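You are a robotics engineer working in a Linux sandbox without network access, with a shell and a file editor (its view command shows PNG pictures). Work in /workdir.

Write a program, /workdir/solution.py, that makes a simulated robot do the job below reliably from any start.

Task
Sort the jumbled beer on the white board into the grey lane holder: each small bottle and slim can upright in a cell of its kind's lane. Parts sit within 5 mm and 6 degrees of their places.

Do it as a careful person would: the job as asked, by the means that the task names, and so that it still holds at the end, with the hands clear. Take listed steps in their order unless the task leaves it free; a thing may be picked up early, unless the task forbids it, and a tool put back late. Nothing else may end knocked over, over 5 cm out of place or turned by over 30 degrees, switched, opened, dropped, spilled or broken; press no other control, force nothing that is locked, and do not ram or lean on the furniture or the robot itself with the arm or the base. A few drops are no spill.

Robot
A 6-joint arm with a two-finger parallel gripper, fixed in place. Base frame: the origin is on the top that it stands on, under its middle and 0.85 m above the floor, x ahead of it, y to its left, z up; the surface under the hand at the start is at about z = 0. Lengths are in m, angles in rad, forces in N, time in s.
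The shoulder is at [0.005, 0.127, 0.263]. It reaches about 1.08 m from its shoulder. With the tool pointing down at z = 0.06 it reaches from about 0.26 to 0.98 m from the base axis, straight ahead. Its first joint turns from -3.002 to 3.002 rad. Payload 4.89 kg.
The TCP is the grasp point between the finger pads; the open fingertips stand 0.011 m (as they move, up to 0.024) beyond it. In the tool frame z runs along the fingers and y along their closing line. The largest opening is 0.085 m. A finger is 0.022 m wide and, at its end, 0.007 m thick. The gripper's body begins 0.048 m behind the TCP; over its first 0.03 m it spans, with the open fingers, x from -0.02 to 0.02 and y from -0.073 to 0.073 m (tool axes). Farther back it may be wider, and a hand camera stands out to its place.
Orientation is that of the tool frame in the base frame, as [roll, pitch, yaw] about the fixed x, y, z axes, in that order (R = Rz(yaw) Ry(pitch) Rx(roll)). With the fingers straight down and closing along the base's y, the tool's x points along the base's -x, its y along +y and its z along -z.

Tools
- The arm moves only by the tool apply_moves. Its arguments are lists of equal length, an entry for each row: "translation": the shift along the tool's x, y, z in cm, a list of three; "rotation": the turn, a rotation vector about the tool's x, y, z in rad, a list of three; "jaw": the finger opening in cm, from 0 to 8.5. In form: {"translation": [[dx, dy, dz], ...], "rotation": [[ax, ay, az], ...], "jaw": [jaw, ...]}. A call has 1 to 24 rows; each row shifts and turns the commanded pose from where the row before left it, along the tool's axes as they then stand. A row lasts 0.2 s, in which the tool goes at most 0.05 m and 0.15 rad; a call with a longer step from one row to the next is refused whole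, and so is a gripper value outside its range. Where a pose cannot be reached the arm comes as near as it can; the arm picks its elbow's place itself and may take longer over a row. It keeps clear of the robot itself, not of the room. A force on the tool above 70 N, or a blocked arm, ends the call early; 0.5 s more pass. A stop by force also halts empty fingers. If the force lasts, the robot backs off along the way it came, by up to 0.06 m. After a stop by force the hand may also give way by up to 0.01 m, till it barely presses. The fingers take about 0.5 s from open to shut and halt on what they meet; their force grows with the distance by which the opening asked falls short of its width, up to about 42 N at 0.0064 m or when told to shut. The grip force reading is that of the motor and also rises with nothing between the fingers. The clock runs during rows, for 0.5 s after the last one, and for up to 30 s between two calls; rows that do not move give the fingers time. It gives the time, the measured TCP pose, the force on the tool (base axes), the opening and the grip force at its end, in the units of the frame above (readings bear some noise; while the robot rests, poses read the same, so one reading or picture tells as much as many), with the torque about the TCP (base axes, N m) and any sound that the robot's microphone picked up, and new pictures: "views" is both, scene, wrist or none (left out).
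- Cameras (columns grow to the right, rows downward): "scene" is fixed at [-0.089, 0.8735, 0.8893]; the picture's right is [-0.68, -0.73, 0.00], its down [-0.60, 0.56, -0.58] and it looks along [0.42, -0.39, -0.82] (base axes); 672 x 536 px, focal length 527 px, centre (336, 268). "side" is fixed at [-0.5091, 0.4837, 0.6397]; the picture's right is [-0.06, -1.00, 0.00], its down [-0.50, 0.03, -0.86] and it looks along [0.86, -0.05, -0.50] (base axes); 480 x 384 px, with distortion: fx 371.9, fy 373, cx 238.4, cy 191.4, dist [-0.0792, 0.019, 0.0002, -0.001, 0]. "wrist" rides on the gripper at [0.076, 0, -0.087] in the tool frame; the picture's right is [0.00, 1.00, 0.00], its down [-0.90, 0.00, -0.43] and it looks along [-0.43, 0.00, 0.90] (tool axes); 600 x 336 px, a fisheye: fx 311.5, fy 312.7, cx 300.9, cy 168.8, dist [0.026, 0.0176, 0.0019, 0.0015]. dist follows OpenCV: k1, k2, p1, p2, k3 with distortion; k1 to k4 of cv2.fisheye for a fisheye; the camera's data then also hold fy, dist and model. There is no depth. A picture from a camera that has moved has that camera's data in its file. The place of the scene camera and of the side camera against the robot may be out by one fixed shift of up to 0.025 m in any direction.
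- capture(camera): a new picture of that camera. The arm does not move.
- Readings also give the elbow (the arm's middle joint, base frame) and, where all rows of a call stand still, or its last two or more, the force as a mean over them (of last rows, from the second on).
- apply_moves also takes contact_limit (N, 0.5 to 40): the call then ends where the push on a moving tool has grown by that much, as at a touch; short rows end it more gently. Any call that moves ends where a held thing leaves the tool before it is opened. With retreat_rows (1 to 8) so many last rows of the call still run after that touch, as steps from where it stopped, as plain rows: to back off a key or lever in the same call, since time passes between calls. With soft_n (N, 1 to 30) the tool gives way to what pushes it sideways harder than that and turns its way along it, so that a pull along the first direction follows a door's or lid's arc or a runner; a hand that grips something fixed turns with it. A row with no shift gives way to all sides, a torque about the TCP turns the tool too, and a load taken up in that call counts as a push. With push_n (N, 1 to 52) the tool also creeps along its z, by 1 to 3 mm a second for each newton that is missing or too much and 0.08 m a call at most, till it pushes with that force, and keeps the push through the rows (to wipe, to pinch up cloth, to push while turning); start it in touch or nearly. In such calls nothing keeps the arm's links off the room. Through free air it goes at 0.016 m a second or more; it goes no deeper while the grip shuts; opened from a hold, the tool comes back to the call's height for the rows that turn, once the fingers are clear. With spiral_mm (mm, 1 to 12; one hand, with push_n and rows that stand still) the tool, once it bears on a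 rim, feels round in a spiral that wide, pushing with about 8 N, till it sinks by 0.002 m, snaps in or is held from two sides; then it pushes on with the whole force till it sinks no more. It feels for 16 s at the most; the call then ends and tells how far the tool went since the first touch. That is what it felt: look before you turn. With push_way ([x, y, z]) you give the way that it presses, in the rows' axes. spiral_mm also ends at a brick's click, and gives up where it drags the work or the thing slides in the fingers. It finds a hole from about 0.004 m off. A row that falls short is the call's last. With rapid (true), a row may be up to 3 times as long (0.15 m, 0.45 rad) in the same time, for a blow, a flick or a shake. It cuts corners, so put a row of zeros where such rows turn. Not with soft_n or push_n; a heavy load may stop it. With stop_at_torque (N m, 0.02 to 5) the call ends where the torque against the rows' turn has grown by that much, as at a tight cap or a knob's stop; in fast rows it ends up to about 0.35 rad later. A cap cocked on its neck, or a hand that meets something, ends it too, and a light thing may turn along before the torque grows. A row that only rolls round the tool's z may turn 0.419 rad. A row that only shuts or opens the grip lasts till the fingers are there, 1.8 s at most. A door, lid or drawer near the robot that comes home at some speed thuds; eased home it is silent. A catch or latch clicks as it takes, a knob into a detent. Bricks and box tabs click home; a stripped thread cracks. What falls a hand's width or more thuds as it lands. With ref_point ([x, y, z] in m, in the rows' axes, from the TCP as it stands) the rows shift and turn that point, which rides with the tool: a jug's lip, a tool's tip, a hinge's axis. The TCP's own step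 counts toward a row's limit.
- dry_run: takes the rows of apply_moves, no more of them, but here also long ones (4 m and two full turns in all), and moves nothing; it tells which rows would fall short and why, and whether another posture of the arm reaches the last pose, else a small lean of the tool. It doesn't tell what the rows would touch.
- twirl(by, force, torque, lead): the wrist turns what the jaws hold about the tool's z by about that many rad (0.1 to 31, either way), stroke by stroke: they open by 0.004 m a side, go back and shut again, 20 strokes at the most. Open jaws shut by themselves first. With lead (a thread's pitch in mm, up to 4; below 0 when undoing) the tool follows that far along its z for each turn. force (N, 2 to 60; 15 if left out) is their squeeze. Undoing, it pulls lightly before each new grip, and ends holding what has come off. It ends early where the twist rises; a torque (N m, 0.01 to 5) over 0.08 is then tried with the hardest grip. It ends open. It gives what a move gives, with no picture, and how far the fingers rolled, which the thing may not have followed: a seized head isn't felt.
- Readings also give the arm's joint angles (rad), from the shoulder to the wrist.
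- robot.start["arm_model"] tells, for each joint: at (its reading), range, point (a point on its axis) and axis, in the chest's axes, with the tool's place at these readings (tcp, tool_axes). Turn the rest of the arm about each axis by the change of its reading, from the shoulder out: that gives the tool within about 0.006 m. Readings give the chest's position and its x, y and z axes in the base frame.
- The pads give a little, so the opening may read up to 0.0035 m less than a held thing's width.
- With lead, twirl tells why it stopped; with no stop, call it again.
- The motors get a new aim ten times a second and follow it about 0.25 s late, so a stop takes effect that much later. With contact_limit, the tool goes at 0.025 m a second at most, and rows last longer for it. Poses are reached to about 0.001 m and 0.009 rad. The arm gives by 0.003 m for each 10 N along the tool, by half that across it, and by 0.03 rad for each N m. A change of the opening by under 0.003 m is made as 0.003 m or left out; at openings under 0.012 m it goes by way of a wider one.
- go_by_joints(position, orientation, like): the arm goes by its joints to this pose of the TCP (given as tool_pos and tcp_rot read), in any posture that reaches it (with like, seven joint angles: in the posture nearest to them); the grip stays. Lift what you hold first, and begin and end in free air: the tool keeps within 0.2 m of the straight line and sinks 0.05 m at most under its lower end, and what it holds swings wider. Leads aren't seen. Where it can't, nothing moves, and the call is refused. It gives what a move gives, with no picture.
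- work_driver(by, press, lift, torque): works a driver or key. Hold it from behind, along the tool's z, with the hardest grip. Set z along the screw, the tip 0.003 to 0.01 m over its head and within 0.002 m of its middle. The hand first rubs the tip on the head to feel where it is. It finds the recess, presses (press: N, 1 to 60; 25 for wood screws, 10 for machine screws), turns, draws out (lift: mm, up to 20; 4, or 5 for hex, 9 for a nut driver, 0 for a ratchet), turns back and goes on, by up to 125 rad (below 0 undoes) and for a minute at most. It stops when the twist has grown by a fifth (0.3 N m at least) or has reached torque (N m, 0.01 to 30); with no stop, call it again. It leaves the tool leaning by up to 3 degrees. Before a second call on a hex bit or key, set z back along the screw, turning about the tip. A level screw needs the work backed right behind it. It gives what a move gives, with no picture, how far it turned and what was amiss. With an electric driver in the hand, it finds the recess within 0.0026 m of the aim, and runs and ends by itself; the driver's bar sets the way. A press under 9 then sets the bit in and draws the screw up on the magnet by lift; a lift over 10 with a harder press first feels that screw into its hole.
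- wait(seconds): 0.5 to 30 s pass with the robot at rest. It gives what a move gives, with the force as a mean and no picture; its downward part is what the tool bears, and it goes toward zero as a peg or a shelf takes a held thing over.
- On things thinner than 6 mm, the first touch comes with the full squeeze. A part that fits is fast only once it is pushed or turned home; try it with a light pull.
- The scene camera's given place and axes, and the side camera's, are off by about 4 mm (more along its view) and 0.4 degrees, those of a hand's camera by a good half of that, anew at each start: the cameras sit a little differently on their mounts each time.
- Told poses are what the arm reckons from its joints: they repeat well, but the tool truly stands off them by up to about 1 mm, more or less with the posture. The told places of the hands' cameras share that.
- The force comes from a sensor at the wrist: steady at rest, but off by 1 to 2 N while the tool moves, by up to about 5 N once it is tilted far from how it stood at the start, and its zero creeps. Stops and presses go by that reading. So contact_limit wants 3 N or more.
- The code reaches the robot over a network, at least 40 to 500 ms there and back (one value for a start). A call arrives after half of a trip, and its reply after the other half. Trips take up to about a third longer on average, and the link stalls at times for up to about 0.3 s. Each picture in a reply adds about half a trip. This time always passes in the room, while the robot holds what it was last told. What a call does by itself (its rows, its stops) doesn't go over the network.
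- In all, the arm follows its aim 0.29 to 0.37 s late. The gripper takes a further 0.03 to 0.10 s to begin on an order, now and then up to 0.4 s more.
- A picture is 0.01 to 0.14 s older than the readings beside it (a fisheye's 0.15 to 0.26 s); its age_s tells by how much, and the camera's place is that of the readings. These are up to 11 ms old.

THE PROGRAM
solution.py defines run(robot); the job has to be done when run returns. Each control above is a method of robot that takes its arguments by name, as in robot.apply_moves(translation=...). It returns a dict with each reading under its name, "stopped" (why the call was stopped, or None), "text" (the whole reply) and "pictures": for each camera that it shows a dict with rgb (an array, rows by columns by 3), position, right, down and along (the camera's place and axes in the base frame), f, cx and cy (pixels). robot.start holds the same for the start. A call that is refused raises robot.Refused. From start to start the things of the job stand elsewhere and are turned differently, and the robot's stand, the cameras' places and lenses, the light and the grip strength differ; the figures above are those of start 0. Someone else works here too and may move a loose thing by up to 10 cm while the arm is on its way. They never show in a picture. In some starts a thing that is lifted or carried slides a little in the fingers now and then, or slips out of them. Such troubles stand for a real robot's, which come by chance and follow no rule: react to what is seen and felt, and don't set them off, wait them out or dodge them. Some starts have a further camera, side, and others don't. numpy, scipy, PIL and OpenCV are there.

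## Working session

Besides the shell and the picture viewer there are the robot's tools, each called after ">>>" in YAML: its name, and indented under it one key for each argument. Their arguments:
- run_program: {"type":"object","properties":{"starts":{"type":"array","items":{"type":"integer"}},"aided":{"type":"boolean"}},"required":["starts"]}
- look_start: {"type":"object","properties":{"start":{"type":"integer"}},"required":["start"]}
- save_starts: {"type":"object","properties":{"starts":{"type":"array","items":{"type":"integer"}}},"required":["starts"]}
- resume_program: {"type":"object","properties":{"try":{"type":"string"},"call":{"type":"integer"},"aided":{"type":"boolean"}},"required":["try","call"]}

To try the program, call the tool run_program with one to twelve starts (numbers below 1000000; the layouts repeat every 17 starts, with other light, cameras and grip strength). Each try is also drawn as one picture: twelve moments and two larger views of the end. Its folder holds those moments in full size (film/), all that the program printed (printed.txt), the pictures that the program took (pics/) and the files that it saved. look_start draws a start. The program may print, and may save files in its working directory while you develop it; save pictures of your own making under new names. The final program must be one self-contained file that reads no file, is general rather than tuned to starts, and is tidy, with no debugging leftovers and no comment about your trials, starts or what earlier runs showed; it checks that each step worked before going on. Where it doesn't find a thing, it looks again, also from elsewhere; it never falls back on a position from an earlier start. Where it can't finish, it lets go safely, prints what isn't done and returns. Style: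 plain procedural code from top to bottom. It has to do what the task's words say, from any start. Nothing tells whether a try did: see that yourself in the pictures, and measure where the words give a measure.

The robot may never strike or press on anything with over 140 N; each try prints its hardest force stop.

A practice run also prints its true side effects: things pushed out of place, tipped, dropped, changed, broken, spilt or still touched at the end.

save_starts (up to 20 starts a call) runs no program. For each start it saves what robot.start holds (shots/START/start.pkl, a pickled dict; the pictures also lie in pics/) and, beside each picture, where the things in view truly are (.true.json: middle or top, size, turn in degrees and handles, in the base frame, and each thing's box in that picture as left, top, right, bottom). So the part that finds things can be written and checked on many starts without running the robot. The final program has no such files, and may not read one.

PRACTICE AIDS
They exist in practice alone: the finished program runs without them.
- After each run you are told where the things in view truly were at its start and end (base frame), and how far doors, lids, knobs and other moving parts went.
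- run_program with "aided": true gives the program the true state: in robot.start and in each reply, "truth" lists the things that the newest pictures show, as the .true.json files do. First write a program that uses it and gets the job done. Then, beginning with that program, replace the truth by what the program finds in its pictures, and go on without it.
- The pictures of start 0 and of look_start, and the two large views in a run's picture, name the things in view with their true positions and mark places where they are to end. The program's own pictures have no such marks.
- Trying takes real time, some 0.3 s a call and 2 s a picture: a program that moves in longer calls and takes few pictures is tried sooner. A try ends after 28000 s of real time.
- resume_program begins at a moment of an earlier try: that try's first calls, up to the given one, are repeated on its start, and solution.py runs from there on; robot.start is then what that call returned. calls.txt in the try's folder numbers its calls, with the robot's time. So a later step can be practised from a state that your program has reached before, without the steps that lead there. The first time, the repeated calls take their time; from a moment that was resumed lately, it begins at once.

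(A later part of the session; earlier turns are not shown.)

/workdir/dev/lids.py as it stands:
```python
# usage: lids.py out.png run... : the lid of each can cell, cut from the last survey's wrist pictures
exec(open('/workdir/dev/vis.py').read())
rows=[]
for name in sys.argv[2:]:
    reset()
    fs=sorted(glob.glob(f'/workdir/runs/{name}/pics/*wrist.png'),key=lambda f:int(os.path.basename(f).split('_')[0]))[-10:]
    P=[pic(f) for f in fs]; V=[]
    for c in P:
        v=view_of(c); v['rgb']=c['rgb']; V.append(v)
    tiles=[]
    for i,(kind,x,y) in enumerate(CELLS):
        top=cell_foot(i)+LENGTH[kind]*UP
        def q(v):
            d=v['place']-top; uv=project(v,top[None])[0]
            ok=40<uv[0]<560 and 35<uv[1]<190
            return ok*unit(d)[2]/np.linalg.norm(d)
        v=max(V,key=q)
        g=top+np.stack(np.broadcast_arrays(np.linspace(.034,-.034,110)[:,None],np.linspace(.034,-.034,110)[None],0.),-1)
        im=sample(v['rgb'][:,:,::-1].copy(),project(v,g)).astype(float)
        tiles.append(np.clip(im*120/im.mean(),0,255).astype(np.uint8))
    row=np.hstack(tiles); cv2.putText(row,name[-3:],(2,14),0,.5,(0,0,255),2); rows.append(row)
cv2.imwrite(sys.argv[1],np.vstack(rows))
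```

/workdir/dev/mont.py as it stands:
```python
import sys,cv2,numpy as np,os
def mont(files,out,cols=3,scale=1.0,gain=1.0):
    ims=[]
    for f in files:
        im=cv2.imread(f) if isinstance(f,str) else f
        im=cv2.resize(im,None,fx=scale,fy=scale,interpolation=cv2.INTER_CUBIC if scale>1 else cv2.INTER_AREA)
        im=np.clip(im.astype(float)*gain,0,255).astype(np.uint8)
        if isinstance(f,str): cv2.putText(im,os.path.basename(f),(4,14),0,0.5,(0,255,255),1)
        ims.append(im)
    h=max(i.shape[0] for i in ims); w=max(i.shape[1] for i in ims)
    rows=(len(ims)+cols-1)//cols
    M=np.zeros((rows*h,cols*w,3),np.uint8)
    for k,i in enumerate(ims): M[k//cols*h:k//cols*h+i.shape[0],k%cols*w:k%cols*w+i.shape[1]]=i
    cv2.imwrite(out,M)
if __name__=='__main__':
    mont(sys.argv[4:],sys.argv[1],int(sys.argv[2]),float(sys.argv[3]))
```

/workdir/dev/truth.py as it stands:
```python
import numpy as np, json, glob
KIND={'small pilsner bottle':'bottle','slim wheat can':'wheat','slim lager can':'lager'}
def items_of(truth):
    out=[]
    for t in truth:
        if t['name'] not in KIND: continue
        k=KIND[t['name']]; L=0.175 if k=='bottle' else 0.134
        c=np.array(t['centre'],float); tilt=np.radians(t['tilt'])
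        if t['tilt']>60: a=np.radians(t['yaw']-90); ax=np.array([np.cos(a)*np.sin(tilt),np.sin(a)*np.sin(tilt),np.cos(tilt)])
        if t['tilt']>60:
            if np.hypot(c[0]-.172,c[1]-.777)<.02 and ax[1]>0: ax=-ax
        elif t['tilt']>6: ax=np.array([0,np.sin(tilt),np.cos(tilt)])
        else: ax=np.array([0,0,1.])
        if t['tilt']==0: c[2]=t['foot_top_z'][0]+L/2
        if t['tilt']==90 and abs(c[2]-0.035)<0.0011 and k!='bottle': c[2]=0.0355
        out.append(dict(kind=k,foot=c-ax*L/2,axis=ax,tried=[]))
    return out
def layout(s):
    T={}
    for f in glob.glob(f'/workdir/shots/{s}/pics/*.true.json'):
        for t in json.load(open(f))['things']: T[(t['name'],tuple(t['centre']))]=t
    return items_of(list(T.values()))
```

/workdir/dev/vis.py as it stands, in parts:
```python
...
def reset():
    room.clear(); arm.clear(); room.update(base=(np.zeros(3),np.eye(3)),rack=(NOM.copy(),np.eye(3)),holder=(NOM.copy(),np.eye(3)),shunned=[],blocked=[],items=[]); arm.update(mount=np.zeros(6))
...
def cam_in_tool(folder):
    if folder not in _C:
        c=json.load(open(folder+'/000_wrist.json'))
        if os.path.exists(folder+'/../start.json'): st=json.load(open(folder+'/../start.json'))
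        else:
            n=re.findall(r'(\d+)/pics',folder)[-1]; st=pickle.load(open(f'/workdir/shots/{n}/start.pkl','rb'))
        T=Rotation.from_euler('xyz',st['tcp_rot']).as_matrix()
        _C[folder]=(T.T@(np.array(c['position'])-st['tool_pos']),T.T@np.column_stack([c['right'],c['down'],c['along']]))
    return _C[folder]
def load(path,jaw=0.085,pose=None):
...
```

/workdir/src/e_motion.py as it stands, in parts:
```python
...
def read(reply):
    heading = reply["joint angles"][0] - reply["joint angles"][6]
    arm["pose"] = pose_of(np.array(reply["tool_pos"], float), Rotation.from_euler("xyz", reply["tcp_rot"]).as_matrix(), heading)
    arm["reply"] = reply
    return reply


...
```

View /tmp/lids.png

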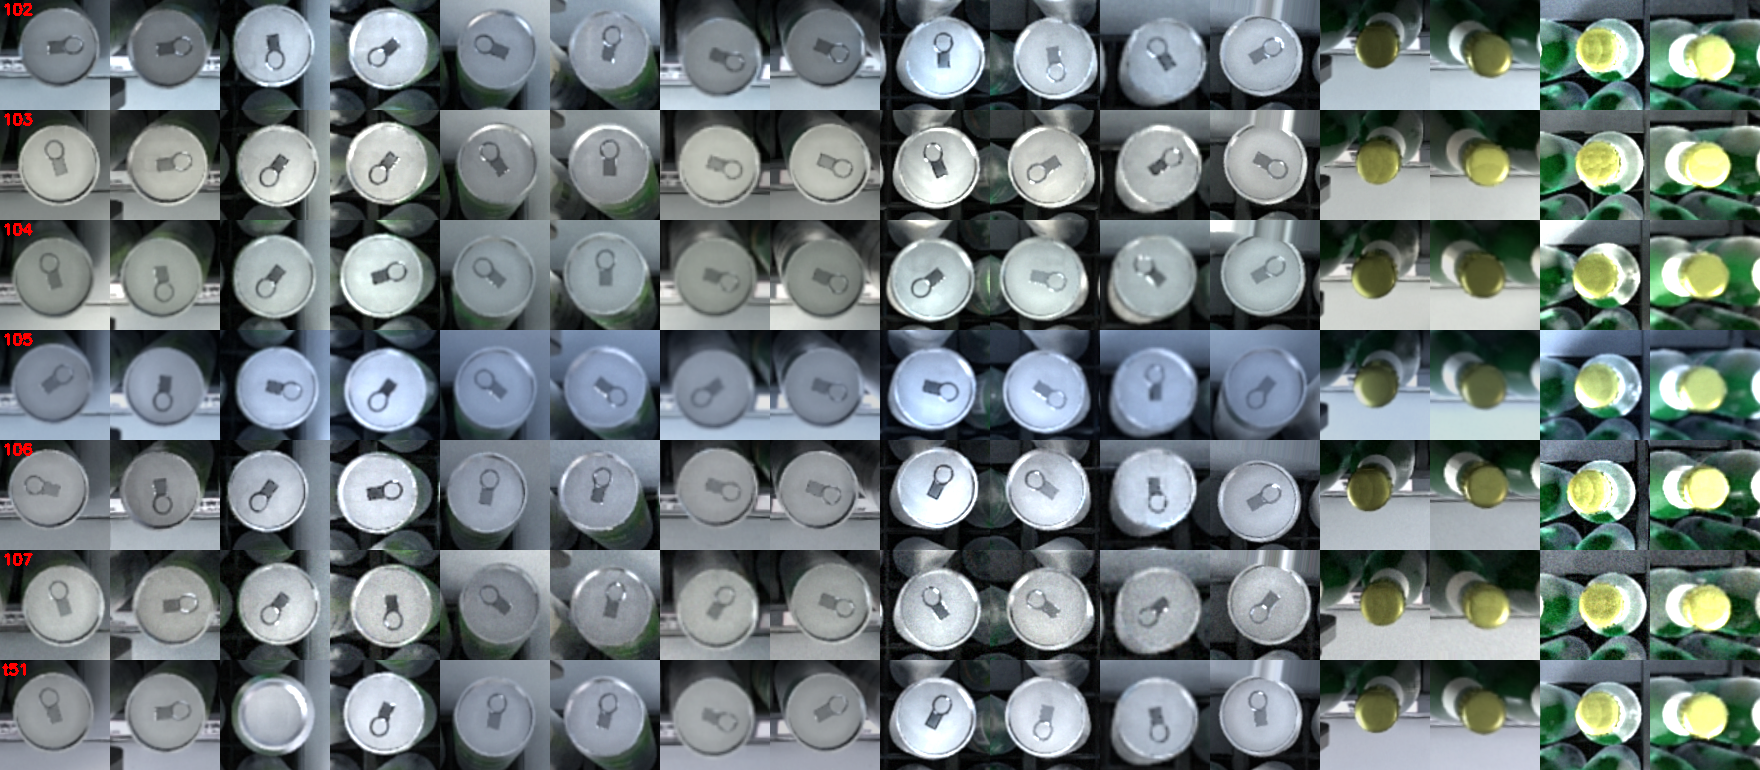

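View /workdir/runs/014_start102/film.png

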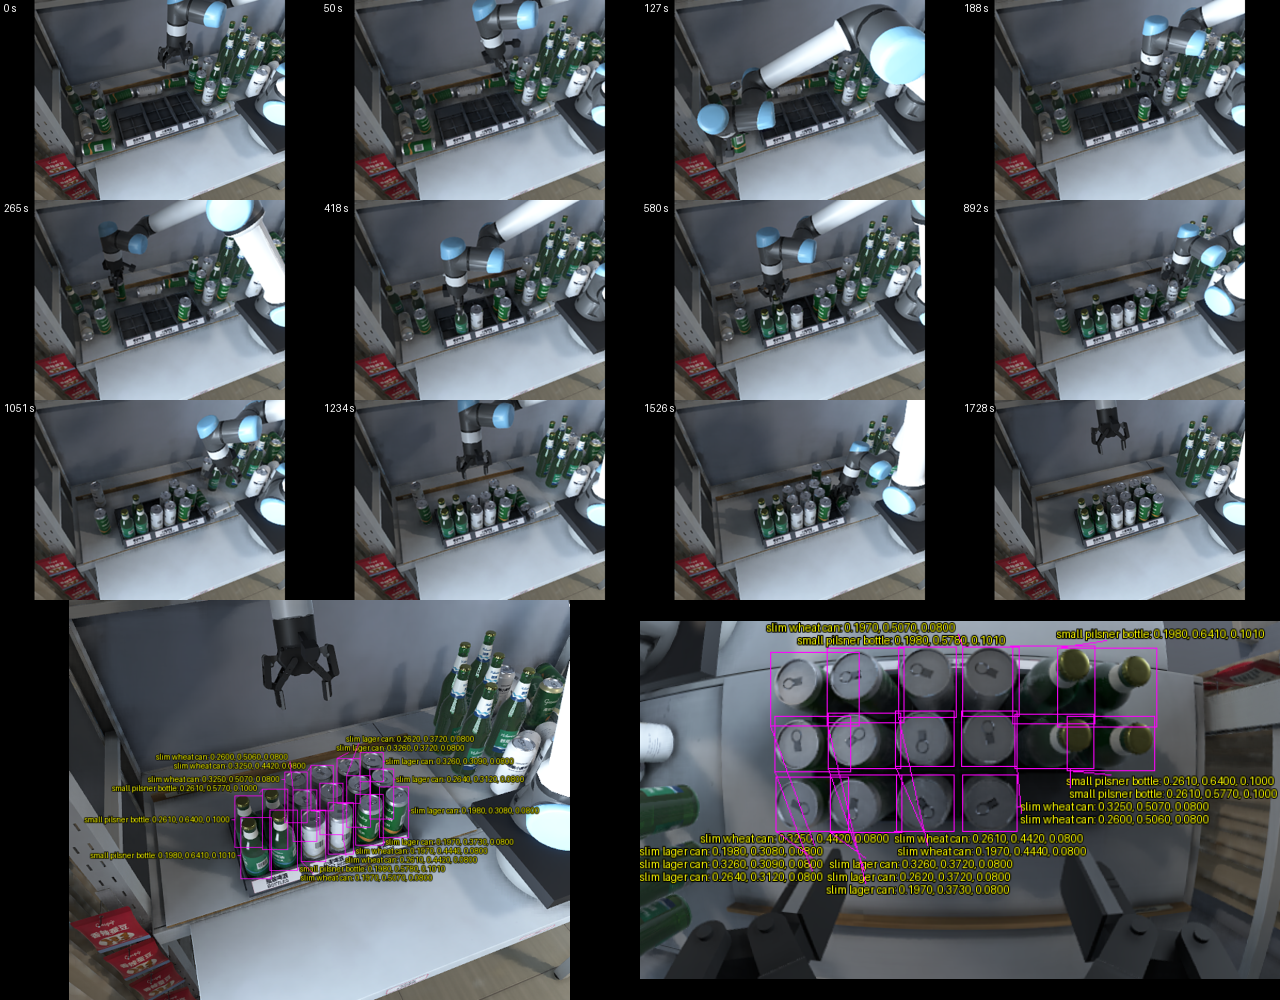

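>>> run_program:
  starts: [108,109,110,111,112,113,114,115,116,117,118]
  aided: false

```text
start 108: the program ran to its end; ended at 1078 s after 577 calls; force stops 0; side effects: none; picture: runs/015_start108/film.png
truly, at the start (base frame, m): small pilsner bottle middle [0.436, 0.207, 0.097], turned -150.0 degrees; small pilsner bottle middle [0.346, 0.127, 0.097], turned -103.0 degrees; small pilsner bottle middle [0.439, 0.82, 0.097], turned -56.0 degrees; small pilsner bottle middle [0.354, 0.741, 0.097], turned -9.0 degrees; slim wheat can middle [0.442, 0.735, 0.076], turned -150.0 degrees; slim wheat can middle [0.566, 0.278, 0.067], turned 158.0 degrees; slim wheat can middle [0.424, 0.472, 0.035], turned 174.0 degrees; slim wheat can middle [0.174, 0.175, 0.035], turned -172.0 degrees; slim wheat can middle [0.302, 0.82, 0.035], turned 93.0 degrees; slim wheat can middle [0.436, 0.125, 0.076], turned 85.0 degrees; slim lager can middle [0.32, 0.226, 0.076], turned 81.0 degrees; slim lager can middle [0.253, 0.107, 0.076], turned -86.0 degrees; slim lager can middle [0.262, 0.738, 0.076], turned -56.0 degrees; slim lager can middle [0.436, 0.627, 0.035], turned 6.0 degrees; slim lager can middle [0.436, 0.32, 0.035], turned -9.0 degrees; slim lager can middle [0.172, 0.777, 0.035], turned 173.0 degrees
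truly, at the end (base frame, m): small pilsner bottle middle [0.199, 0.578, 0.101], turned -150.0 degrees; small pilsner bottle middle [0.261, 0.64, 0.1], turned -103.0 degrees; small pilsner bottle middle [0.198, 0.641, 0.101], turned -26.0 degrees; small pilsner bottle middle [0.261, 0.577, 0.1], turned -9.0 degrees; slim wheat can middle [0.26, 0.507, 0.08], turned -105.0 degrees; slim wheat can middle [0.326, 0.507, 0.08], turned 158.0 degrees; slim wheat can middle [0.198, 0.508, 0.08], turned 159.0 degrees; slim wheat can middle [0.197, 0.444, 0.08], turned 52.0 degrees; slim wheat can middle [0.263, 0.444, 0.08], turned -140.0 degrees; slim wheat can middle [0.325, 0.444, 0.08], turned 145.0 degrees; slim lager can middle [0.326, 0.373, 0.08], turned 51.0 degrees; slim lager can middle [0.262, 0.309, 0.08], turned -131.0 degrees; slim lager can middle [0.323, 0.31, 0.08], turned -56.0 degrees; slim lager can middle [0.197, 0.373, 0.08], turned 98.0 degrees; slim lager can middle [0.262, 0.373, 0.08], turned 52.0 degrees; slim lager can middle [0.197, 0.309, 0.08], turned 106.0 degrees
Looking again: the lager has slid in the fingers
16 of 16 cells hold an upright item of their lane's kind.

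start 109: the program ran to its end; ended at 1452 s after 673 calls; force stops 0; side effects: none; picture: runs/015_start109/film.png
truly, at the start (base frame, m): small pilsner bottle middle [0.548, 0.257, 0.088], turned -23.0 degrees; small pilsner bottle middle [0.342, 0.118, 0.097], turned 33.0 degrees; small pilsner bottle middle [0.439, 0.82, 0.097], turned -56.0 degrees; small pilsner bottle middle [0.548, 0.696, 0.088], turned -149.0 degrees; slim wheat can middle [0.442, 0.735, 0.076], turned -150.0 degrees; slim wheat can middle [0.259, 0.21, 0.076], turned -103.0 degrees; slim wheat can middle [0.424, 0.472, 0.035], turned 174.0 degrees; slim wheat can middle [0.174, 0.175, 0.035], turned -172.0 degrees; slim wheat can middle [0.302, 0.82, 0.035], turned 93.0 degrees; slim wheat can middle [0.567, 0.123, 0.067], turned -121.0 degrees; slim lager can middle [0.349, 0.212, 0.076], turned -150.0 degrees; slim lager can middle [0.256, 0.126, 0.076], turned -103.0 degrees; slim lager can middle [0.262, 0.738, 0.076], turned -56.0 degrees; slim lager can middle [0.436, 0.627, 0.035], turned 6.0 degrees; slim lager can middle [0.436, 0.32, 0.035], turned -9.0 degrees; slim lager can middle [0.172, 0.777, 0.035], turned 173.0 degrees
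truly, at the end (base frame, m): small pilsner bottle middle [0.198, 0.64, 0.101], turned -52.0 degrees; small pilsner bottle middle [0.261, 0.64, 0.1], turned 48.0 degrees; small pilsner bottle middle [0.198, 0.577, 0.101], turned -56.0 degrees; small pilsner bottle middle [0.261, 0.577, 0.1], turned -149.0 degrees; slim wheat can middle [0.324, 0.506, 0.08], turned -150.0 degrees; slim wheat can middle [0.262, 0.506, 0.08], turned -144.0 degrees; slim wheat can middle [0.198, 0.507, 0.08], turned -73.0 degrees; slim wheat can middle [0.262, 0.443, 0.08], turned -97.0 degrees; slim wheat can middle [0.197, 0.444, 0.08], turned 161.0 degrees; slim wheat can middle [0.325, 0.443, 0.08], turned -92.0 degrees; slim lager can middle [0.325, 0.373, 0.08], turned -105.0 degrees; slim lager can middle [0.261, 0.312, 0.08], turned 167.0 degrees; slim lager can middle [0.325, 0.31, 0.08], turned -41.0 degrees; slim lager can middle [0.262, 0.373, 0.08], turned 23.0 degrees; slim lager can middle [0.198, 0.312, 0.08], turned -8.0 degrees; slim lager can middle [0.198, 0.373, 0.08], turned -172.0 degrees
Looking again: stopped in row 10: the held thing left the tool; the commanded pose is now the measured one
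Looking again: stopped in row 13: the held thing left the tool; the commanded pose is now the measured one
16 of 16 cells hold an upright item of their lane's kind.

start 110: the program ran to its end; ended at 1276 s after 622 calls; force stops 0; side effects: none; picture: runs/015_start110/film.png
truly, at the start (base frame, m): small pilsner bottle middle [0.436, 0.207, 0.097], turned -150.0 degrees; small pilsner bottle middle [0.346, 0.127, 0.097], turned -103.0 degrees; small pilsner bottle middle [0.439, 0.82, 0.097], turned -56.0 degrees; small pilsner bottle middle [0.354, 0.741, 0.097], turned -9.0 degrees; slim wheat can middle [0.442, 0.735, 0.076], turned -150.0 degrees; slim wheat can middle [0.259, 0.21, 0.076], turned -103.0 degrees; slim wheat can middle [0.424, 0.472, 0.035], turned 174.0 degrees; slim wheat can middle [0.174, 0.175, 0.035], turned -172.0 degrees; slim wheat can middle [0.302, 0.82, 0.035], turned 93.0 degrees; slim wheat can middle [0.471, 0.116, 0.076], turned 107.0 degrees; slim lager can middle [0.349, 0.212, 0.076], turned -150.0 degrees; slim lager can middle [0.256, 0.126, 0.076], turned -103.0 degrees; slim lager can middle [0.262, 0.738, 0.076], turned -56.0 degrees; slim lager can middle [0.436, 0.627, 0.035], turned 6.0 degrees; slim lager can middle [0.436, 0.32, 0.035], turned -9.0 degrees; slim lager can middle [0.172, 0.777, 0.035], turned 173.0 degrees
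truly, at the end (base frame, m): small pilsner bottle middle [0.198, 0.577, 0.101], turned -150.0 degrees; small pilsner bottle middle [0.262, 0.64, 0.1], turned -88.0 degrees; small pilsner bottle middle [0.199, 0.641, 0.101], turned -26.0 degrees; small pilsner bottle middle [0.261, 0.578, 0.1], turned -9.0 degrees; slim wheat can middle [0.198, 0.442, 0.08], turned -150.0 degrees; slim wheat can middle [0.261, 0.507, 0.08], turned -118.0 degrees; slim wheat can middle [0.198, 0.507, 0.08], turned 157.0 degrees; slim wheat can middle [0.325, 0.506, 0.08], turned -7.0 degrees; slim wheat can middle [0.261, 0.444, 0.08], turned -140.0 degrees; slim wheat can middle [0.326, 0.444, 0.08], turned 123.0 degrees; slim lager can middle [0.325, 0.374, 0.08], turned 165.0 degrees; slim lager can middle [0.198, 0.309, 0.08], turned -73.0 degrees; slim lager can middle [0.326, 0.311, 0.08], turned -56.0 degrees; slim lager can middle [0.262, 0.374, 0.08], turned -105.0 degrees; slim lager can middle [0.262, 0.311, 0.08], turned 54.0 degrees; slim lager can middle [0.197, 0.372, 0.08], turned -171.0 degrees
Looking again: the lager is not where it was
Looking again: stopped in row 11: the held thing left the tool; the commanded pose is now the measured one
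16 of 16 cells hold an upright item of their lane's kind.

start 111: the program ran to its end; ended at 1120 s after 533 calls; force stops 0; side effects: none; picture: runs/015_start111/film.png
truly, at the start (base frame, m): small pilsner bottle middle [0.436, 0.207, 0.097], turned -150.0 degrees; small pilsner bottle middle [0.334, 0.128, 0.097], turned -13.0 degrees; small pilsner bottle middle [0.454, 0.837, 0.097], turned 35.0 degrees; small pilsner bottle middle [0.354, 0.741, 0.097], turned -9.0 degrees; slim wheat can middle [0.479, 0.739, 0.076], turned -172.0 degrees; slim wheat can middle [0.259, 0.21, 0.076], turned -103.0 degrees; slim wheat can middle [0.424, 0.472, 0.035], turned 174.0 degrees; slim wheat can middle [0.174, 0.175, 0.035], turned -172.0 degrees; slim wheat can middle [0.302, 0.82, 0.035], turned 93.0 degrees; slim wheat can middle [0.436, 0.125, 0.076], turned 85.0 degrees; slim lager can middle [0.349, 0.212, 0.076], turned -150.0 degrees; slim lager can middle [0.256, 0.126, 0.076], turned -103.0 degrees; slim lager can middle [0.262, 0.738, 0.076], turned -56.0 degrees; slim lager can middle [0.436, 0.627, 0.035], turned 6.0 degrees; slim lager can middle [0.436, 0.32, 0.035], turned -9.0 degrees; slim lager can middle [0.172, 0.777, 0.035], turned 173.0 degrees
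truly, at the end (base frame, m): small pilsner bottle middle [0.198, 0.578, 0.101], turned -150.0 degrees; small pilsner bottle middle [0.261, 0.641, 0.1], turned -13.0 degrees; small pilsner bottle middle [0.262, 0.578, 0.1], turned -25.0 degrees; small pilsner bottle middle [0.198, 0.642, 0.101], turned -9.0 degrees; slim wheat can middle [0.324, 0.444, 0.08], turned -128.0 degrees; slim wheat can middle [0.26, 0.507, 0.08], turned 32.0 degrees; slim wheat can middle [0.197, 0.444, 0.08], turned 38.0 degrees; slim wheat can middle [0.261, 0.443, 0.08], turned 38.0 degrees; slim wheat can middle [0.197, 0.507, 0.08], turned 162.0 degrees; slim wheat can middle [0.325, 0.507, 0.08], turned 145.0 degrees; slim lager can middle [0.324, 0.373, 0.08], turned -90.0 degrees; slim lager can middle [0.197, 0.311, 0.08], turned -73.0 degrees; slim lager can middle [0.324, 0.308, 0.08], turned -41.0 degrees; slim lager can middle [0.261, 0.373, 0.08], turned 82.0 degrees; slim lager can middle [0.261, 0.31, 0.08], turned 52.0 degrees; slim lager can middle [0.197, 0.374, 0.08], turned 152.0 degrees
16 of 16 cells hold an upright item of their lane's kind.

start 112: the program ran to its end; ended at 1106 s after 589 calls; force stops 0; side effects: none; picture: runs/015_start112/film.png
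truly, at the start (base frame, m): small pilsner bottle middle [0.436, 0.207, 0.097], turned -150.0 degrees; small pilsner bottle middle [0.346, 0.127, 0.097], turned -103.0 degrees; small pilsner bottle middle [0.454, 0.87, 0.095], turned -14.0 degrees; small pilsner bottle middle [0.354, 0.741, 0.097], turned -9.0 degrees; slim wheat can middle [0.442, 0.735, 0.076], turned -150.0 degrees; slim wheat can middle [0.259, 0.21, 0.076], turned -103.0 degrees; slim wheat can middle [0.424, 0.472, 0.035], turned 174.0 degrees; slim wheat can middle [0.174, 0.175, 0.035], turned -172.0 degrees; slim wheat can middle [0.302, 0.82, 0.035], turned 93.0 degrees; slim wheat can middle [0.436, 0.116, 0.076], turned 131.0 degrees; slim lager can middle [0.349, 0.212, 0.076], turned -150.0 degrees; slim lager can middle [0.256, 0.126, 0.076], turned -103.0 degrees; slim lager can middle [0.262, 0.738, 0.076], turned -56.0 degrees; slim lager can middle [0.436, 0.627, 0.035], turned 6.0 degrees; slim lager can middle [0.436, 0.32, 0.035], turned -9.0 degrees; slim lager can middle [0.172, 0.777, 0.035], turned 173.0 degrees
truly, at the end (base frame, m): small pilsner bottle middle [0.198, 0.578, 0.1], turned -150.0 degrees; small pilsner bottle middle [0.262, 0.576, 0.1], turned -73.0 degrees; small pilsner bottle middle [0.262, 0.64, 0.1], turned -30.0 degrees; small pilsner bottle middle [0.198, 0.641, 0.101], turned -9.0 degrees; slim wheat can middle [0.326, 0.443, 0.08], turned -105.0 degrees; slim wheat can middle [0.263, 0.504, 0.08], turned 32.0 degrees; slim wheat can middle [0.198, 0.443, 0.08], turned 159.0 degrees; slim wheat can middle [0.263, 0.444, 0.08], turned -36.0 degrees; slim wheat can middle [0.197, 0.506, 0.08], turned 162.0 degrees; slim wheat can middle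 [0.325, 0.505, 0.08], turned 176.0 degrees; slim lager can middle [0.326, 0.373, 0.08], turned 165.0 degrees; slim lager can middle [0.197, 0.31, 0.08], turned -73.0 degrees; slim lager can middle [0.326, 0.309, 0.08], turned -41.0 degrees; slim lager can middle [0.198, 0.372, 0.08], turned 97.0 degrees; slim lager can middle [0.262, 0.309, 0.08], turned 53.0 degrees; slim lager can middle [0.261, 0.373, 0.08], turned -170.0 degrees
Looking again: the bottle is not where it was
16 of 16 cells hold an upright item of their lane's kind.

start 113: the program ran to its end; ended at 1162 s after 559 calls; force stops 0; side effects: none; picture: runs/015_start113/film.png
truly, at the start (base frame, m): small pilsner bottle middle [0.436, 0.207, 0.097], turned -150.0 degrees; small pilsner bottle middle [0.346, 0.127, 0.097], turned -103.0 degrees; small pilsner bottle middle [0.474, 0.846, 0.097], turned -104.0 degrees; small pilsner bottle middle [0.354, 0.741, 0.097], turned -9.0 degrees; slim wheat can middle [0.442, 0.735, 0.076], turned -150.0 degrees; slim wheat can middle [0.457, 0.122, 0.076], turned 167.0 degrees; slim wheat can middle [0.424, 0.472, 0.035], turned 174.0 degrees; slim wheat can middle [0.174, 0.175, 0.035], turned -172.0 degrees; slim wheat can middle [0.302, 0.82, 0.035], turned 93.0 degrees; slim wheat can middle [0.542, 0.14, 0.067], turned -176.0 degrees; slim lager can middle [0.349, 0.212, 0.076], turned -150.0 degrees; slim lager can middle [0.256, 0.126, 0.076], turned -103.0 degrees; slim lager can middle [0.262, 0.738, 0.076], turned -56.0 degrees; slim lager can middle [0.436, 0.627, 0.035], turned 6.0 degrees; slim lager can middle [0.436, 0.32, 0.035], turned -9.0 degrees; slim lager can middle [0.172, 0.777, 0.035], turned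 173.0 degrees
truly, at the end (base frame, m): small pilsner bottle middle [0.198, 0.577, 0.101], turned -165.0 degrees; small pilsner bottle middle [0.261, 0.64, 0.1], turned -103.0 degrees; small pilsner bottle middle [0.261, 0.577, 0.1], turned -41.0 degrees; small pilsner bottle middle [0.197, 0.64, 0.101], turned -9.0 degrees; slim wheat can middle [0.26, 0.443, 0.08], turned -105.0 degrees; slim wheat can middle [0.325, 0.506, 0.08], turned -133.0 degrees; slim wheat can middle [0.197, 0.445, 0.08], turned 37.0 degrees; slim wheat can middle [0.198, 0.506, 0.08], turned -21.0 degrees; slim wheat can middle [0.26, 0.507, 0.08], turned -125.0 degrees; slim wheat can middle [0.326, 0.443, 0.08], turned 124.0 degrees; slim lager can middle [0.324, 0.31, 0.08], turned -101.0 degrees; slim lager can middle [0.262, 0.308, 0.08], turned -148.0 degrees; slim lager can middle [0.325, 0.372, 0.08], turned -56.0 degrees; slim lager can middle [0.197, 0.373, 0.08], turned 52.0 degrees; slim lager can middle [0.261, 0.373, 0.08], turned 52.0 degrees; slim lager can middle [0.197, 0.312, 0.08], turned 121.0 degrees
Looking again: the arm fell short of a pose
16 of 16 cells hold an upright item of their lane's kind.

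start 114: the program ran to its end; ended at 1080 s after 549 calls; force stops 0; side effects: none; picture: runs/015_start114/film.png
truly, at the start (base frame, m): small pilsner bottle middle [0.436, 0.207, 0.097], turned -150.0 degrees; small pilsner bottle middle [0.346, 0.127, 0.097], turned -103.0 degrees; small pilsner bottle middle [0.419, 0.87, 0.095], turned 104.0 degrees; small pilsner bottle middle [0.354, 0.741, 0.097], turned -9.0 degrees; slim wheat can middle [0.473, 0.76, 0.076], turned -125.0 degrees; slim wheat can middle [0.259, 0.21, 0.076], turned -103.0 degrees; slim wheat can middle [0.424, 0.472, 0.035], turned 174.0 degrees; slim wheat can middle [0.174, 0.175, 0.035], turned -172.0 degrees; slim wheat can middle [0.302, 0.82, 0.035], turned 93.0 degrees; slim wheat can middle [0.436, 0.125, 0.076], turned 85.0 degrees; slim lager can middle [0.349, 0.212, 0.076], turned -150.0 degrees; slim lager can middle [0.256, 0.126, 0.076], turned -103.0 degrees; slim lager can middle [0.262, 0.738, 0.076], turned -56.0 degrees; slim lager can middle [0.436, 0.627, 0.035], turned 6.0 degrees; slim lager can middle [0.436, 0.32, 0.035], turned -9.0 degrees; slim lager can middle [0.172, 0.777, 0.035], turned 173.0 degrees
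truly, at the end (base frame, m): small pilsner bottle middle [0.198, 0.576, 0.101], turned -150.0 degrees; small pilsner bottle middle [0.261, 0.578, 0.1], turned -73.0 degrees; small pilsner bottle middle [0.262, 0.64, 0.1], turned 88.0 degrees; small pilsner bottle middle [0.199, 0.641, 0.101], turned -9.0 degrees; slim wheat can middle [0.326, 0.443, 0.08], turned -170.0 degrees; slim wheat can middle [0.263, 0.505, 0.08], turned 32.0 degrees; slim wheat can middle [0.198, 0.443, 0.08], turned 39.0 degrees; slim wheat can middle [0.262, 0.443, 0.08], turned -38.0 degrees; slim wheat can middle [0.198, 0.507, 0.08], turned 159.0 degrees; slim wheat can middle [0.325, 0.504, 0.08], turned 145.0 degrees; slim lager can middle [0.325, 0.372, 0.08], turned -90.0 degrees; slim lager can middle [0.197, 0.308, 0.08], turned -73.0 degrees; slim lager can middle [0.326, 0.309, 0.08], turned -41.0 degrees; slim lager can middle [0.262, 0.373, 0.08], turned 82.0 degrees; slim lager can middle [0.261, 0.308, 0.08], turned 52.0 degrees; slim lager can middle [0.197, 0.373, 0.08], turned 152.0 degrees
16 of 16 cells hold an upright item of their lane's kind.

start 115: the program ran to its end; ended at 1012 s after 530 calls; force stops 0; side effects: none; picture: runs/015_start115/film.png
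truly, at the start (base frame, m): small pilsner bottle middle [0.436, 0.207, 0.097], turned -150.0 degrees; small pilsner bottle middle [0.346, 0.127, 0.097], turned -103.0 degrees; small pilsner bottle middle [0.47, 0.847, 0.097], turned -170.0 degrees; small pilsner bottle middle [0.354, 0.741, 0.097], turned -9.0 degrees; slim wheat can middle [0.546, 0.763, 0.067], turned 0.0 degrees; slim wheat can middle [0.259, 0.21, 0.076], turned -103.0 degrees; slim wheat can middle [0.424, 0.472, 0.035], turned 174.0 degrees; slim wheat can middle [0.174, 0.175, 0.035], turned -172.0 degrees; slim wheat can middle [0.302, 0.82, 0.035], turned 93.0 degrees; slim wheat can middle [0.436, 0.125, 0.076], turned 85.0 degrees; slim lager can middle [0.349, 0.212, 0.076], turned -150.0 degrees; slim lager can middle [0.256, 0.126, 0.076], turned -103.0 degrees; slim lager can middle [0.252, 0.732, 0.076], turned 1.0 degrees; slim lager can middle [0.436, 0.627, 0.035], turned 6.0 degrees; slim lager can middle [0.436, 0.32, 0.035], turned -9.0 degrees; slim lager can middle [0.172, 0.777, 0.035], turned 173.0 degrees
truly, at the end (base frame, m): small pilsner bottle middle [0.198, 0.578, 0.101], turned -150.0 degrees; small pilsner bottle middle [0.263, 0.577, 0.1], turned -88.0 degrees; small pilsner bottle middle [0.261, 0.64, 0.1], turned -155.0 degrees; small pilsner bottle middle [0.198, 0.64, 0.101], turned -8.0 degrees; slim wheat can middle [0.325, 0.505, 0.08], turned -15.0 degrees; slim wheat can middle [0.26, 0.507, 0.08], turned 32.0 degrees; slim wheat can middle [0.198, 0.507, 0.08], turned -52.0 degrees; slim wheat can middle [0.325, 0.444, 0.08], turned 27.0 degrees; slim wheat can middle [0.197, 0.442, 0.08], turned -108.0 degrees; slim wheat can middle [0.263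, 0.442, 0.08], turned 99.0 degrees; slim lager can middle [0.325, 0.308, 0.08], turned -135.0 degrees; slim lager can middle [0.197, 0.31, 0.08], turned -73.0 degrees; slim lager can middle [0.261, 0.309, 0.08], turned 31.0 degrees; slim lager can middle [0.198, 0.373, 0.08], turned 98.0 degrees; slim lager can middle [0.263, 0.373, 0.08], turned 52.0 degrees; slim lager can middle [0.325, 0.373, 0.08], turned 97.0 degrees
16 of 16 cells hold an upright item of their lane's kind.

start 116: the program ran to its end; ended at 1103 s after 540 calls; force stops 0; side effects: none; picture: runs/015_start116/film.png
truly, at the start (base frame, m): small pilsner bottle middle [0.436, 0.207, 0.097], turned -150.0 degrees; small pilsner bottle middle [0.346, 0.127, 0.097], turned -103.0 degrees; small pilsner bottle middle [0.439, 0.82, 0.097], turned -56.0 degrees; small pilsner bottle middle [0.354, 0.741, 0.097], turned -9.0 degrees; slim wheat can middle [0.442, 0.735, 0.076], turned -150.0 degrees; slim wheat can middle [0.259, 0.21, 0.076], turned -103.0 degrees; slim wheat can middle [0.424, 0.472, 0.035], turned 174.0 degrees; slim wheat can middle [0.174, 0.175, 0.035], turned -172.0 degrees; slim wheat can middle [0.302, 0.82, 0.035], turned 93.0 degrees; slim wheat can middle [0.436, 0.125, 0.076], turned 85.0 degrees; slim lager can middle [0.349, 0.212, 0.076], turned -150.0 degrees; slim lager can middle [0.256, 0.126, 0.076], turned -103.0 degrees; slim lager can middle [0.262, 0.738, 0.076], turned -56.0 degrees; slim lager can middle [0.436, 0.627, 0.035], turned 6.0 degrees; slim lager can middle [0.436, 0.32, 0.035], turned -9.0 degrees; slim lager can middle [0.172, 0.777, 0.035], turned 173.0 degrees
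truly, at the end (base frame, m): small pilsner bottle middle [0.198, 0.578, 0.101], turned -150.0 degrees; small pilsner bottle middle [0.261, 0.64, 0.1], turned -88.0 degrees; small pilsner bottle middle [0.198, 0.641, 0.101], turned -26.0 degrees; small pilsner bottle middle [0.263, 0.577, 0.1], turned -9.0 degrees; slim wheat can middle [0.26, 0.508, 0.08], turned -165.0 degrees; slim wheat can middle [0.197, 0.507, 0.08], turned 122.0 degrees; slim wheat can middle [0.196, 0.446, 0.08], turned 38.0 degrees; slim wheat can middle [0.327, 0.506, 0.08], turned -83.0 degrees; slim wheat can middle [0.261, 0.443, 0.08], turned -78.0 degrees; slim wheat can middle [0.325, 0.444, 0.08], turned 129.0 degrees; slim lager can middle [0.325, 0.372, 0.08], turned -91.0 degrees; slim lager can middle [0.197, 0.31, 0.08], turned -88.0 degrees; slim lager can middle [0.323, 0.31, 0.08], turned -56.0 degrees; slim lager can middle [0.197, 0.374, 0.08], turned 82.0 degrees; slim lager can middle [0.261, 0.312, 0.08], turned 52.0 degrees; slim lager can middle [0.259, 0.374, 0.08], turned -177.0 degrees
16 of 16 cells hold an upright item of their lane's kind.

start 117: the program ran to its end; ended at 1203 s after 581 calls; force stops 0; side effects: none; picture: runs/015_start117/film.png
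truly, at the start (base frame, m): small pilsner bottle middle [0.436, 0.207, 0.097], turned -150.0 degrees; small pilsner bottle middle [0.346, 0.127, 0.097], turned -103.0 degrees; small pilsner bottle middle [0.439, 0.82, 0.097], turned -56.0 degrees; small pilsner bottle middle [0.354, 0.741, 0.097], turned -9.0 degrees; slim wheat can middle [0.442, 0.735, 0.076], turned -150.0 degrees; slim wheat can middle [0.259, 0.21, 0.076], turned -103.0 degrees; slim wheat can middle [0.424, 0.472, 0.035], turned 174.0 degrees; slim wheat can middle [0.174, 0.175, 0.035], turned -172.0 degrees; slim wheat can middle [0.302, 0.82, 0.035], turned 93.0 degrees; slim wheat can middle [0.436, 0.125, 0.076], turned 85.0 degrees; slim lager can middle [0.349, 0.212, 0.076], turned -150.0 degrees; slim lager can middle [0.256, 0.126, 0.076], turned -103.0 degrees; slim lager can middle [0.262, 0.738, 0.076], turned -56.0 degrees; slim lager can middle [0.436, 0.627, 0.035], turned 6.0 degrees; slim lager can middle [0.436, 0.32, 0.035], turned -9.0 degrees; slim lager can middle [0.172, 0.777, 0.035], turned 173.0 degrees
truly, at the end (base frame, m): small pilsner bottle middle [0.198, 0.578, 0.101], turned -151.0 degrees; small pilsner bottle middle [0.263, 0.64, 0.1], turned -88.0 degrees; small pilsner bottle middle [0.198, 0.641, 0.101], turned -26.0 degrees; small pilsner bottle middle [0.262, 0.578, 0.1], turned -9.0 degrees; slim wheat can middle [0.324, 0.444, 0.08], turned -105.0 degrees; slim wheat can middle [0.26, 0.508, 0.08], turned -58.0 degrees; slim wheat can middle [0.198, 0.508, 0.08], turned 157.0 degrees; slim wheat can middle [0.26, 0.443, 0.08], turned 37.0 degrees; slim wheat can middle [0.197, 0.445, 0.08], turned 160.0 degrees; slim wheat can middle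 [0.326, 0.507, 0.08], turned 145.0 degrees; slim lager can middle [0.327, 0.373, 0.08], turned -178.0 degrees; slim lager can middle [0.198, 0.311, 0.08], turned -73.0 degrees; slim lager can middle [0.324, 0.31, 0.08], turned -101.0 degrees; slim lager can middle [0.262, 0.373, 0.08], turned 52.0 degrees; slim lager can middle [0.261, 0.312, 0.08], turned 52.0 degrees; slim lager can middle [0.199, 0.372, 0.08], turned -171.0 degrees
Looking again: stopped in row 10: the held thing left the tool; the commanded pose is now the measured one
16 of 16 cells hold an upright item of their lane's kind.

start 118: the program ran to its end; ended at 1073 s after 567 calls; force stops 0; side effects: none; picture: runs/015_start118/film.png
truly, at the start (base frame, m): small pilsner bottle middle [0.436, 0.207, 0.097], turned -150.0 degrees; small pilsner bottle middle [0.346, 0.127, 0.097], turned -103.0 degrees; small pilsner bottle middle [0.439, 0.82, 0.097], turned -56.0 degrees; small pilsner bottle middle [0.354, 0.741, 0.097], turned -9.0 degrees; slim wheat can middle [0.442, 0.735, 0.076], turned -150.0 degrees; slim wheat can middle [0.259, 0.21, 0.076], turned -103.0 degrees; slim wheat can middle [0.424, 0.472, 0.035], turned 174.0 degrees; slim wheat can middle [0.174, 0.175, 0.035], turned -172.0 degrees; slim wheat can middle [0.302, 0.82, 0.035], turned 93.0 degrees; slim wheat can middle [0.436, 0.125, 0.076], turned 85.0 degrees; slim lager can middle [0.349, 0.212, 0.076], turned -150.0 degrees; slim lager can middle [0.256, 0.126, 0.076], turned -103.0 degrees; slim lager can middle [0.262, 0.738, 0.076], turned -56.0 degrees; slim lager can middle [0.436, 0.627, 0.035], turned 6.0 degrees; slim lager can middle [0.436, 0.32, 0.035], turned -9.0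 degrees; slim lager can middle [0.172, 0.777, 0.035], turned 173.0 degrees
truly, at the end (base frame, m): small pilsner bottle middle [0.198, 0.577, 0.101], turned -151.0 degrees; small pilsner bottle middle [0.262, 0.64, 0.1], turned -88.0 degrees; small pilsner bottle middle [0.198, 0.641, 0.101], turned -56.0 degrees; small pilsner bottle middle [0.261, 0.578, 0.1], turned -9.0 degrees; slim wheat can middle [0.325, 0.507, 0.08], turned -150.0 degrees; slim wheat can middle [0.261, 0.443, 0.08], turned -118.0 degrees; slim wheat can middle [0.198, 0.507, 0.08], turned 157.0 degrees; slim wheat can middle [0.26, 0.507, 0.08], turned -38.0 degrees; slim wheat can middle [0.197, 0.444, 0.08], turned 159.0 degrees; slim wheat can middle [0.325, 0.444, 0.08], turned 100.0 degrees; slim lager can middle [0.324, 0.373, 0.08], turned -105.0 degrees; slim lager can middle [0.324, 0.31, 0.08], turned -163.0 degrees; slim lager can middle [0.197, 0.31, 0.08], turned -116.0 degrees; slim lager can middle [0.26, 0.374, 0.08], turned 8.0 degrees; slim lager can middle [0.26, 0.311, 0.08], turned 52.0 degrees; slim lager can middle [0.197, 0.373, 0.08], turned -169.0 degrees
Looking again: the lager is not where it was
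16 of 16 cells hold an upright item of their lane's kind.
```

```bash
cd /workdir && python3 dev/lids.py /tmp/lids.png 015_start1{08,09,10,11,12,13,14,15,16,17,18}; head -5 runs/015_start113/calls.txt | cut -c1-260; for d in runs/014_* runs/015_*; do echo "$d $(grep -ciE 'thud|heard|sound' $d/calls.txt) $(grep -c 'left the tool' $d/printed.txt)"; done | paste - - -
```

```text
1 7.9 s dry_run
2 11.3 s apply_moves
3 11.5 s capture
4 19.8 s dry_run
5 21.2 s apply_moves
runs/014_start102 0 3	runs/014_start103 0 0	runs/014_start104 0 0
runs/014_start105 0 0	runs/014_start106 0 0	runs/014_start107 0 2
runs/015_start108 0 0	runs/015_start109 0 2	runs/015_start110 0 1
runs/015_start111 0 0	runs/015_start112 0 0	runs/015_start113 0 0
runs/015_start114 0 0	runs/015_start115 0 0	runs/015_start116 0 0
runs/015_start117 0 1	runs/015_start118 0 0	
```

View /tmp/lids.png

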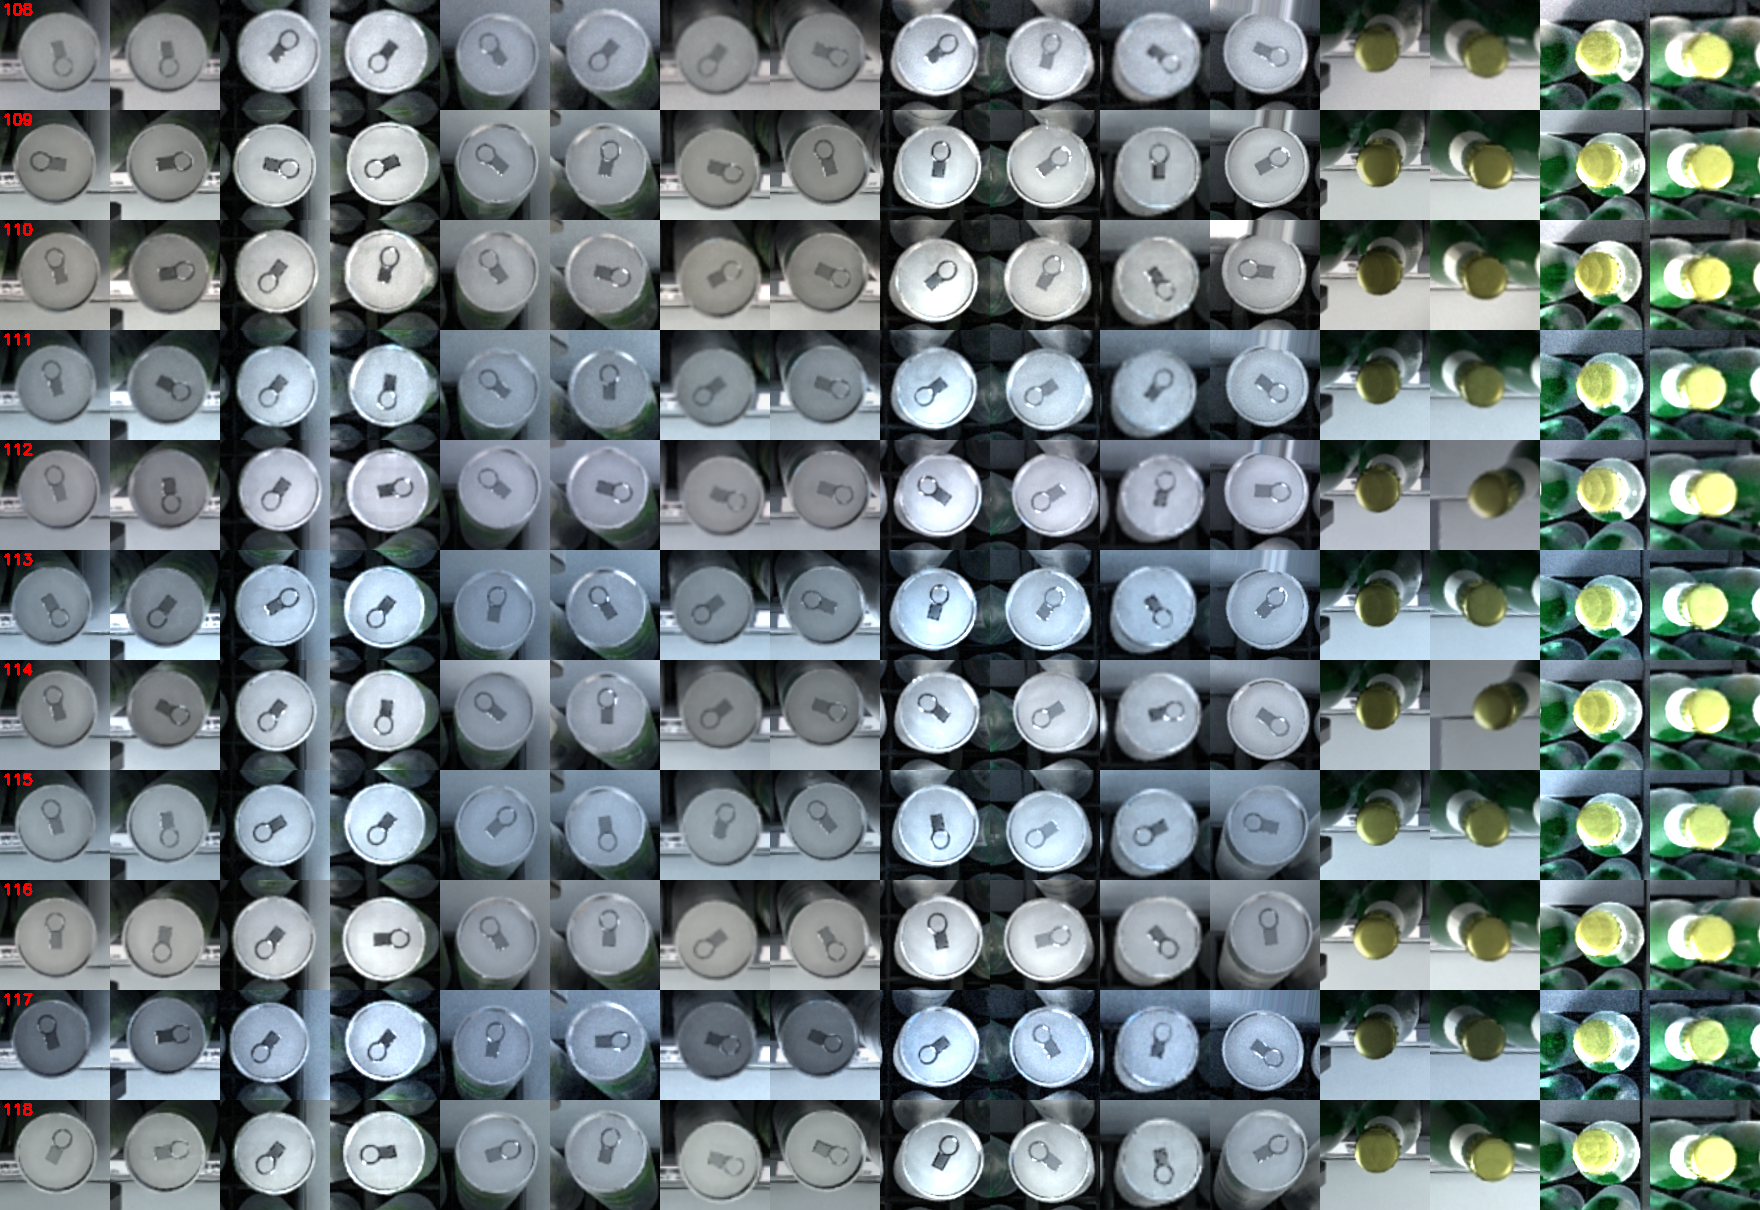

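```bash
cd /workdir && cat > /tmp/ev.py <<'P'
exec(open('/workdir/dev/vis.py').read())
rows=[]
for name in sys.argv[2:]:
    reset()
    fs=sorted(glob.glob(f'/workdir/runs/{name}/pics/*wrist.png'),key=lambda f:int(os.path.basename(f).split('_')[0]))
    pos=np.array([json.load(open(f.replace('.png','.json')))['position'] for f in fs])
    st=[i for i in range(2,len(fs)) if np.linalg.norm(pos[i]-pos[2])<.012 and np.linalg.norm(pos[min(i+1,len(fs)-1)]-pos[3])<.02]
    print(name,st,[l[15:50] for l in open(f'/workdir/runs/{name}/printed.txt') if l.startswith('Looking')])
    def im(i,t):
        a=cv2.imread(fs[i]).astype(float); a=cv2.resize(np.clip(a*105/a.mean(),0,255).astype(np.uint8),(400,224),interpolation=cv2.INTER_AREA); cv2.putText(a,t,(2,14),0,.5,(0,0,255),2); return a
    for a,b in list(zip(st,st[1:]))[:-1]:
        k=1 if pos[b-1][1]<.4 else 5 if pos[b-1][1]>.6 else 0
        rows.append(np.hstack([im(a+k,f'{name[-3:]} survey {a}'),im(b-2,f'pic {b-2}'),im(b-1,f'pic {b-1}'),im(b+k,f'survey {b}')]))
cv2.imwrite(sys.argv[1],np.vstack(rows))
P
python3 /tmp/ev.py /tmp/ev.png 014_start105 015_start110 015_start112 015_start118 015_start113
```

```text
014_start105 [2, 56, 72, 183] ['the lager is not where it was\n', 'a lager is not where it was\n']
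015_start110 [2, 14, 39, 165] ['the lager is not where it was\n', 'stopped in row 11: the held thing l']
015_start112 [2, 141, 157] ['the bottle is not where it was\n']
015_start118 [2, 25, 150] ['the lager is not where it was\n']
015_start113 [2, 39, 149] ['the arm fell short of a pose\n']
```

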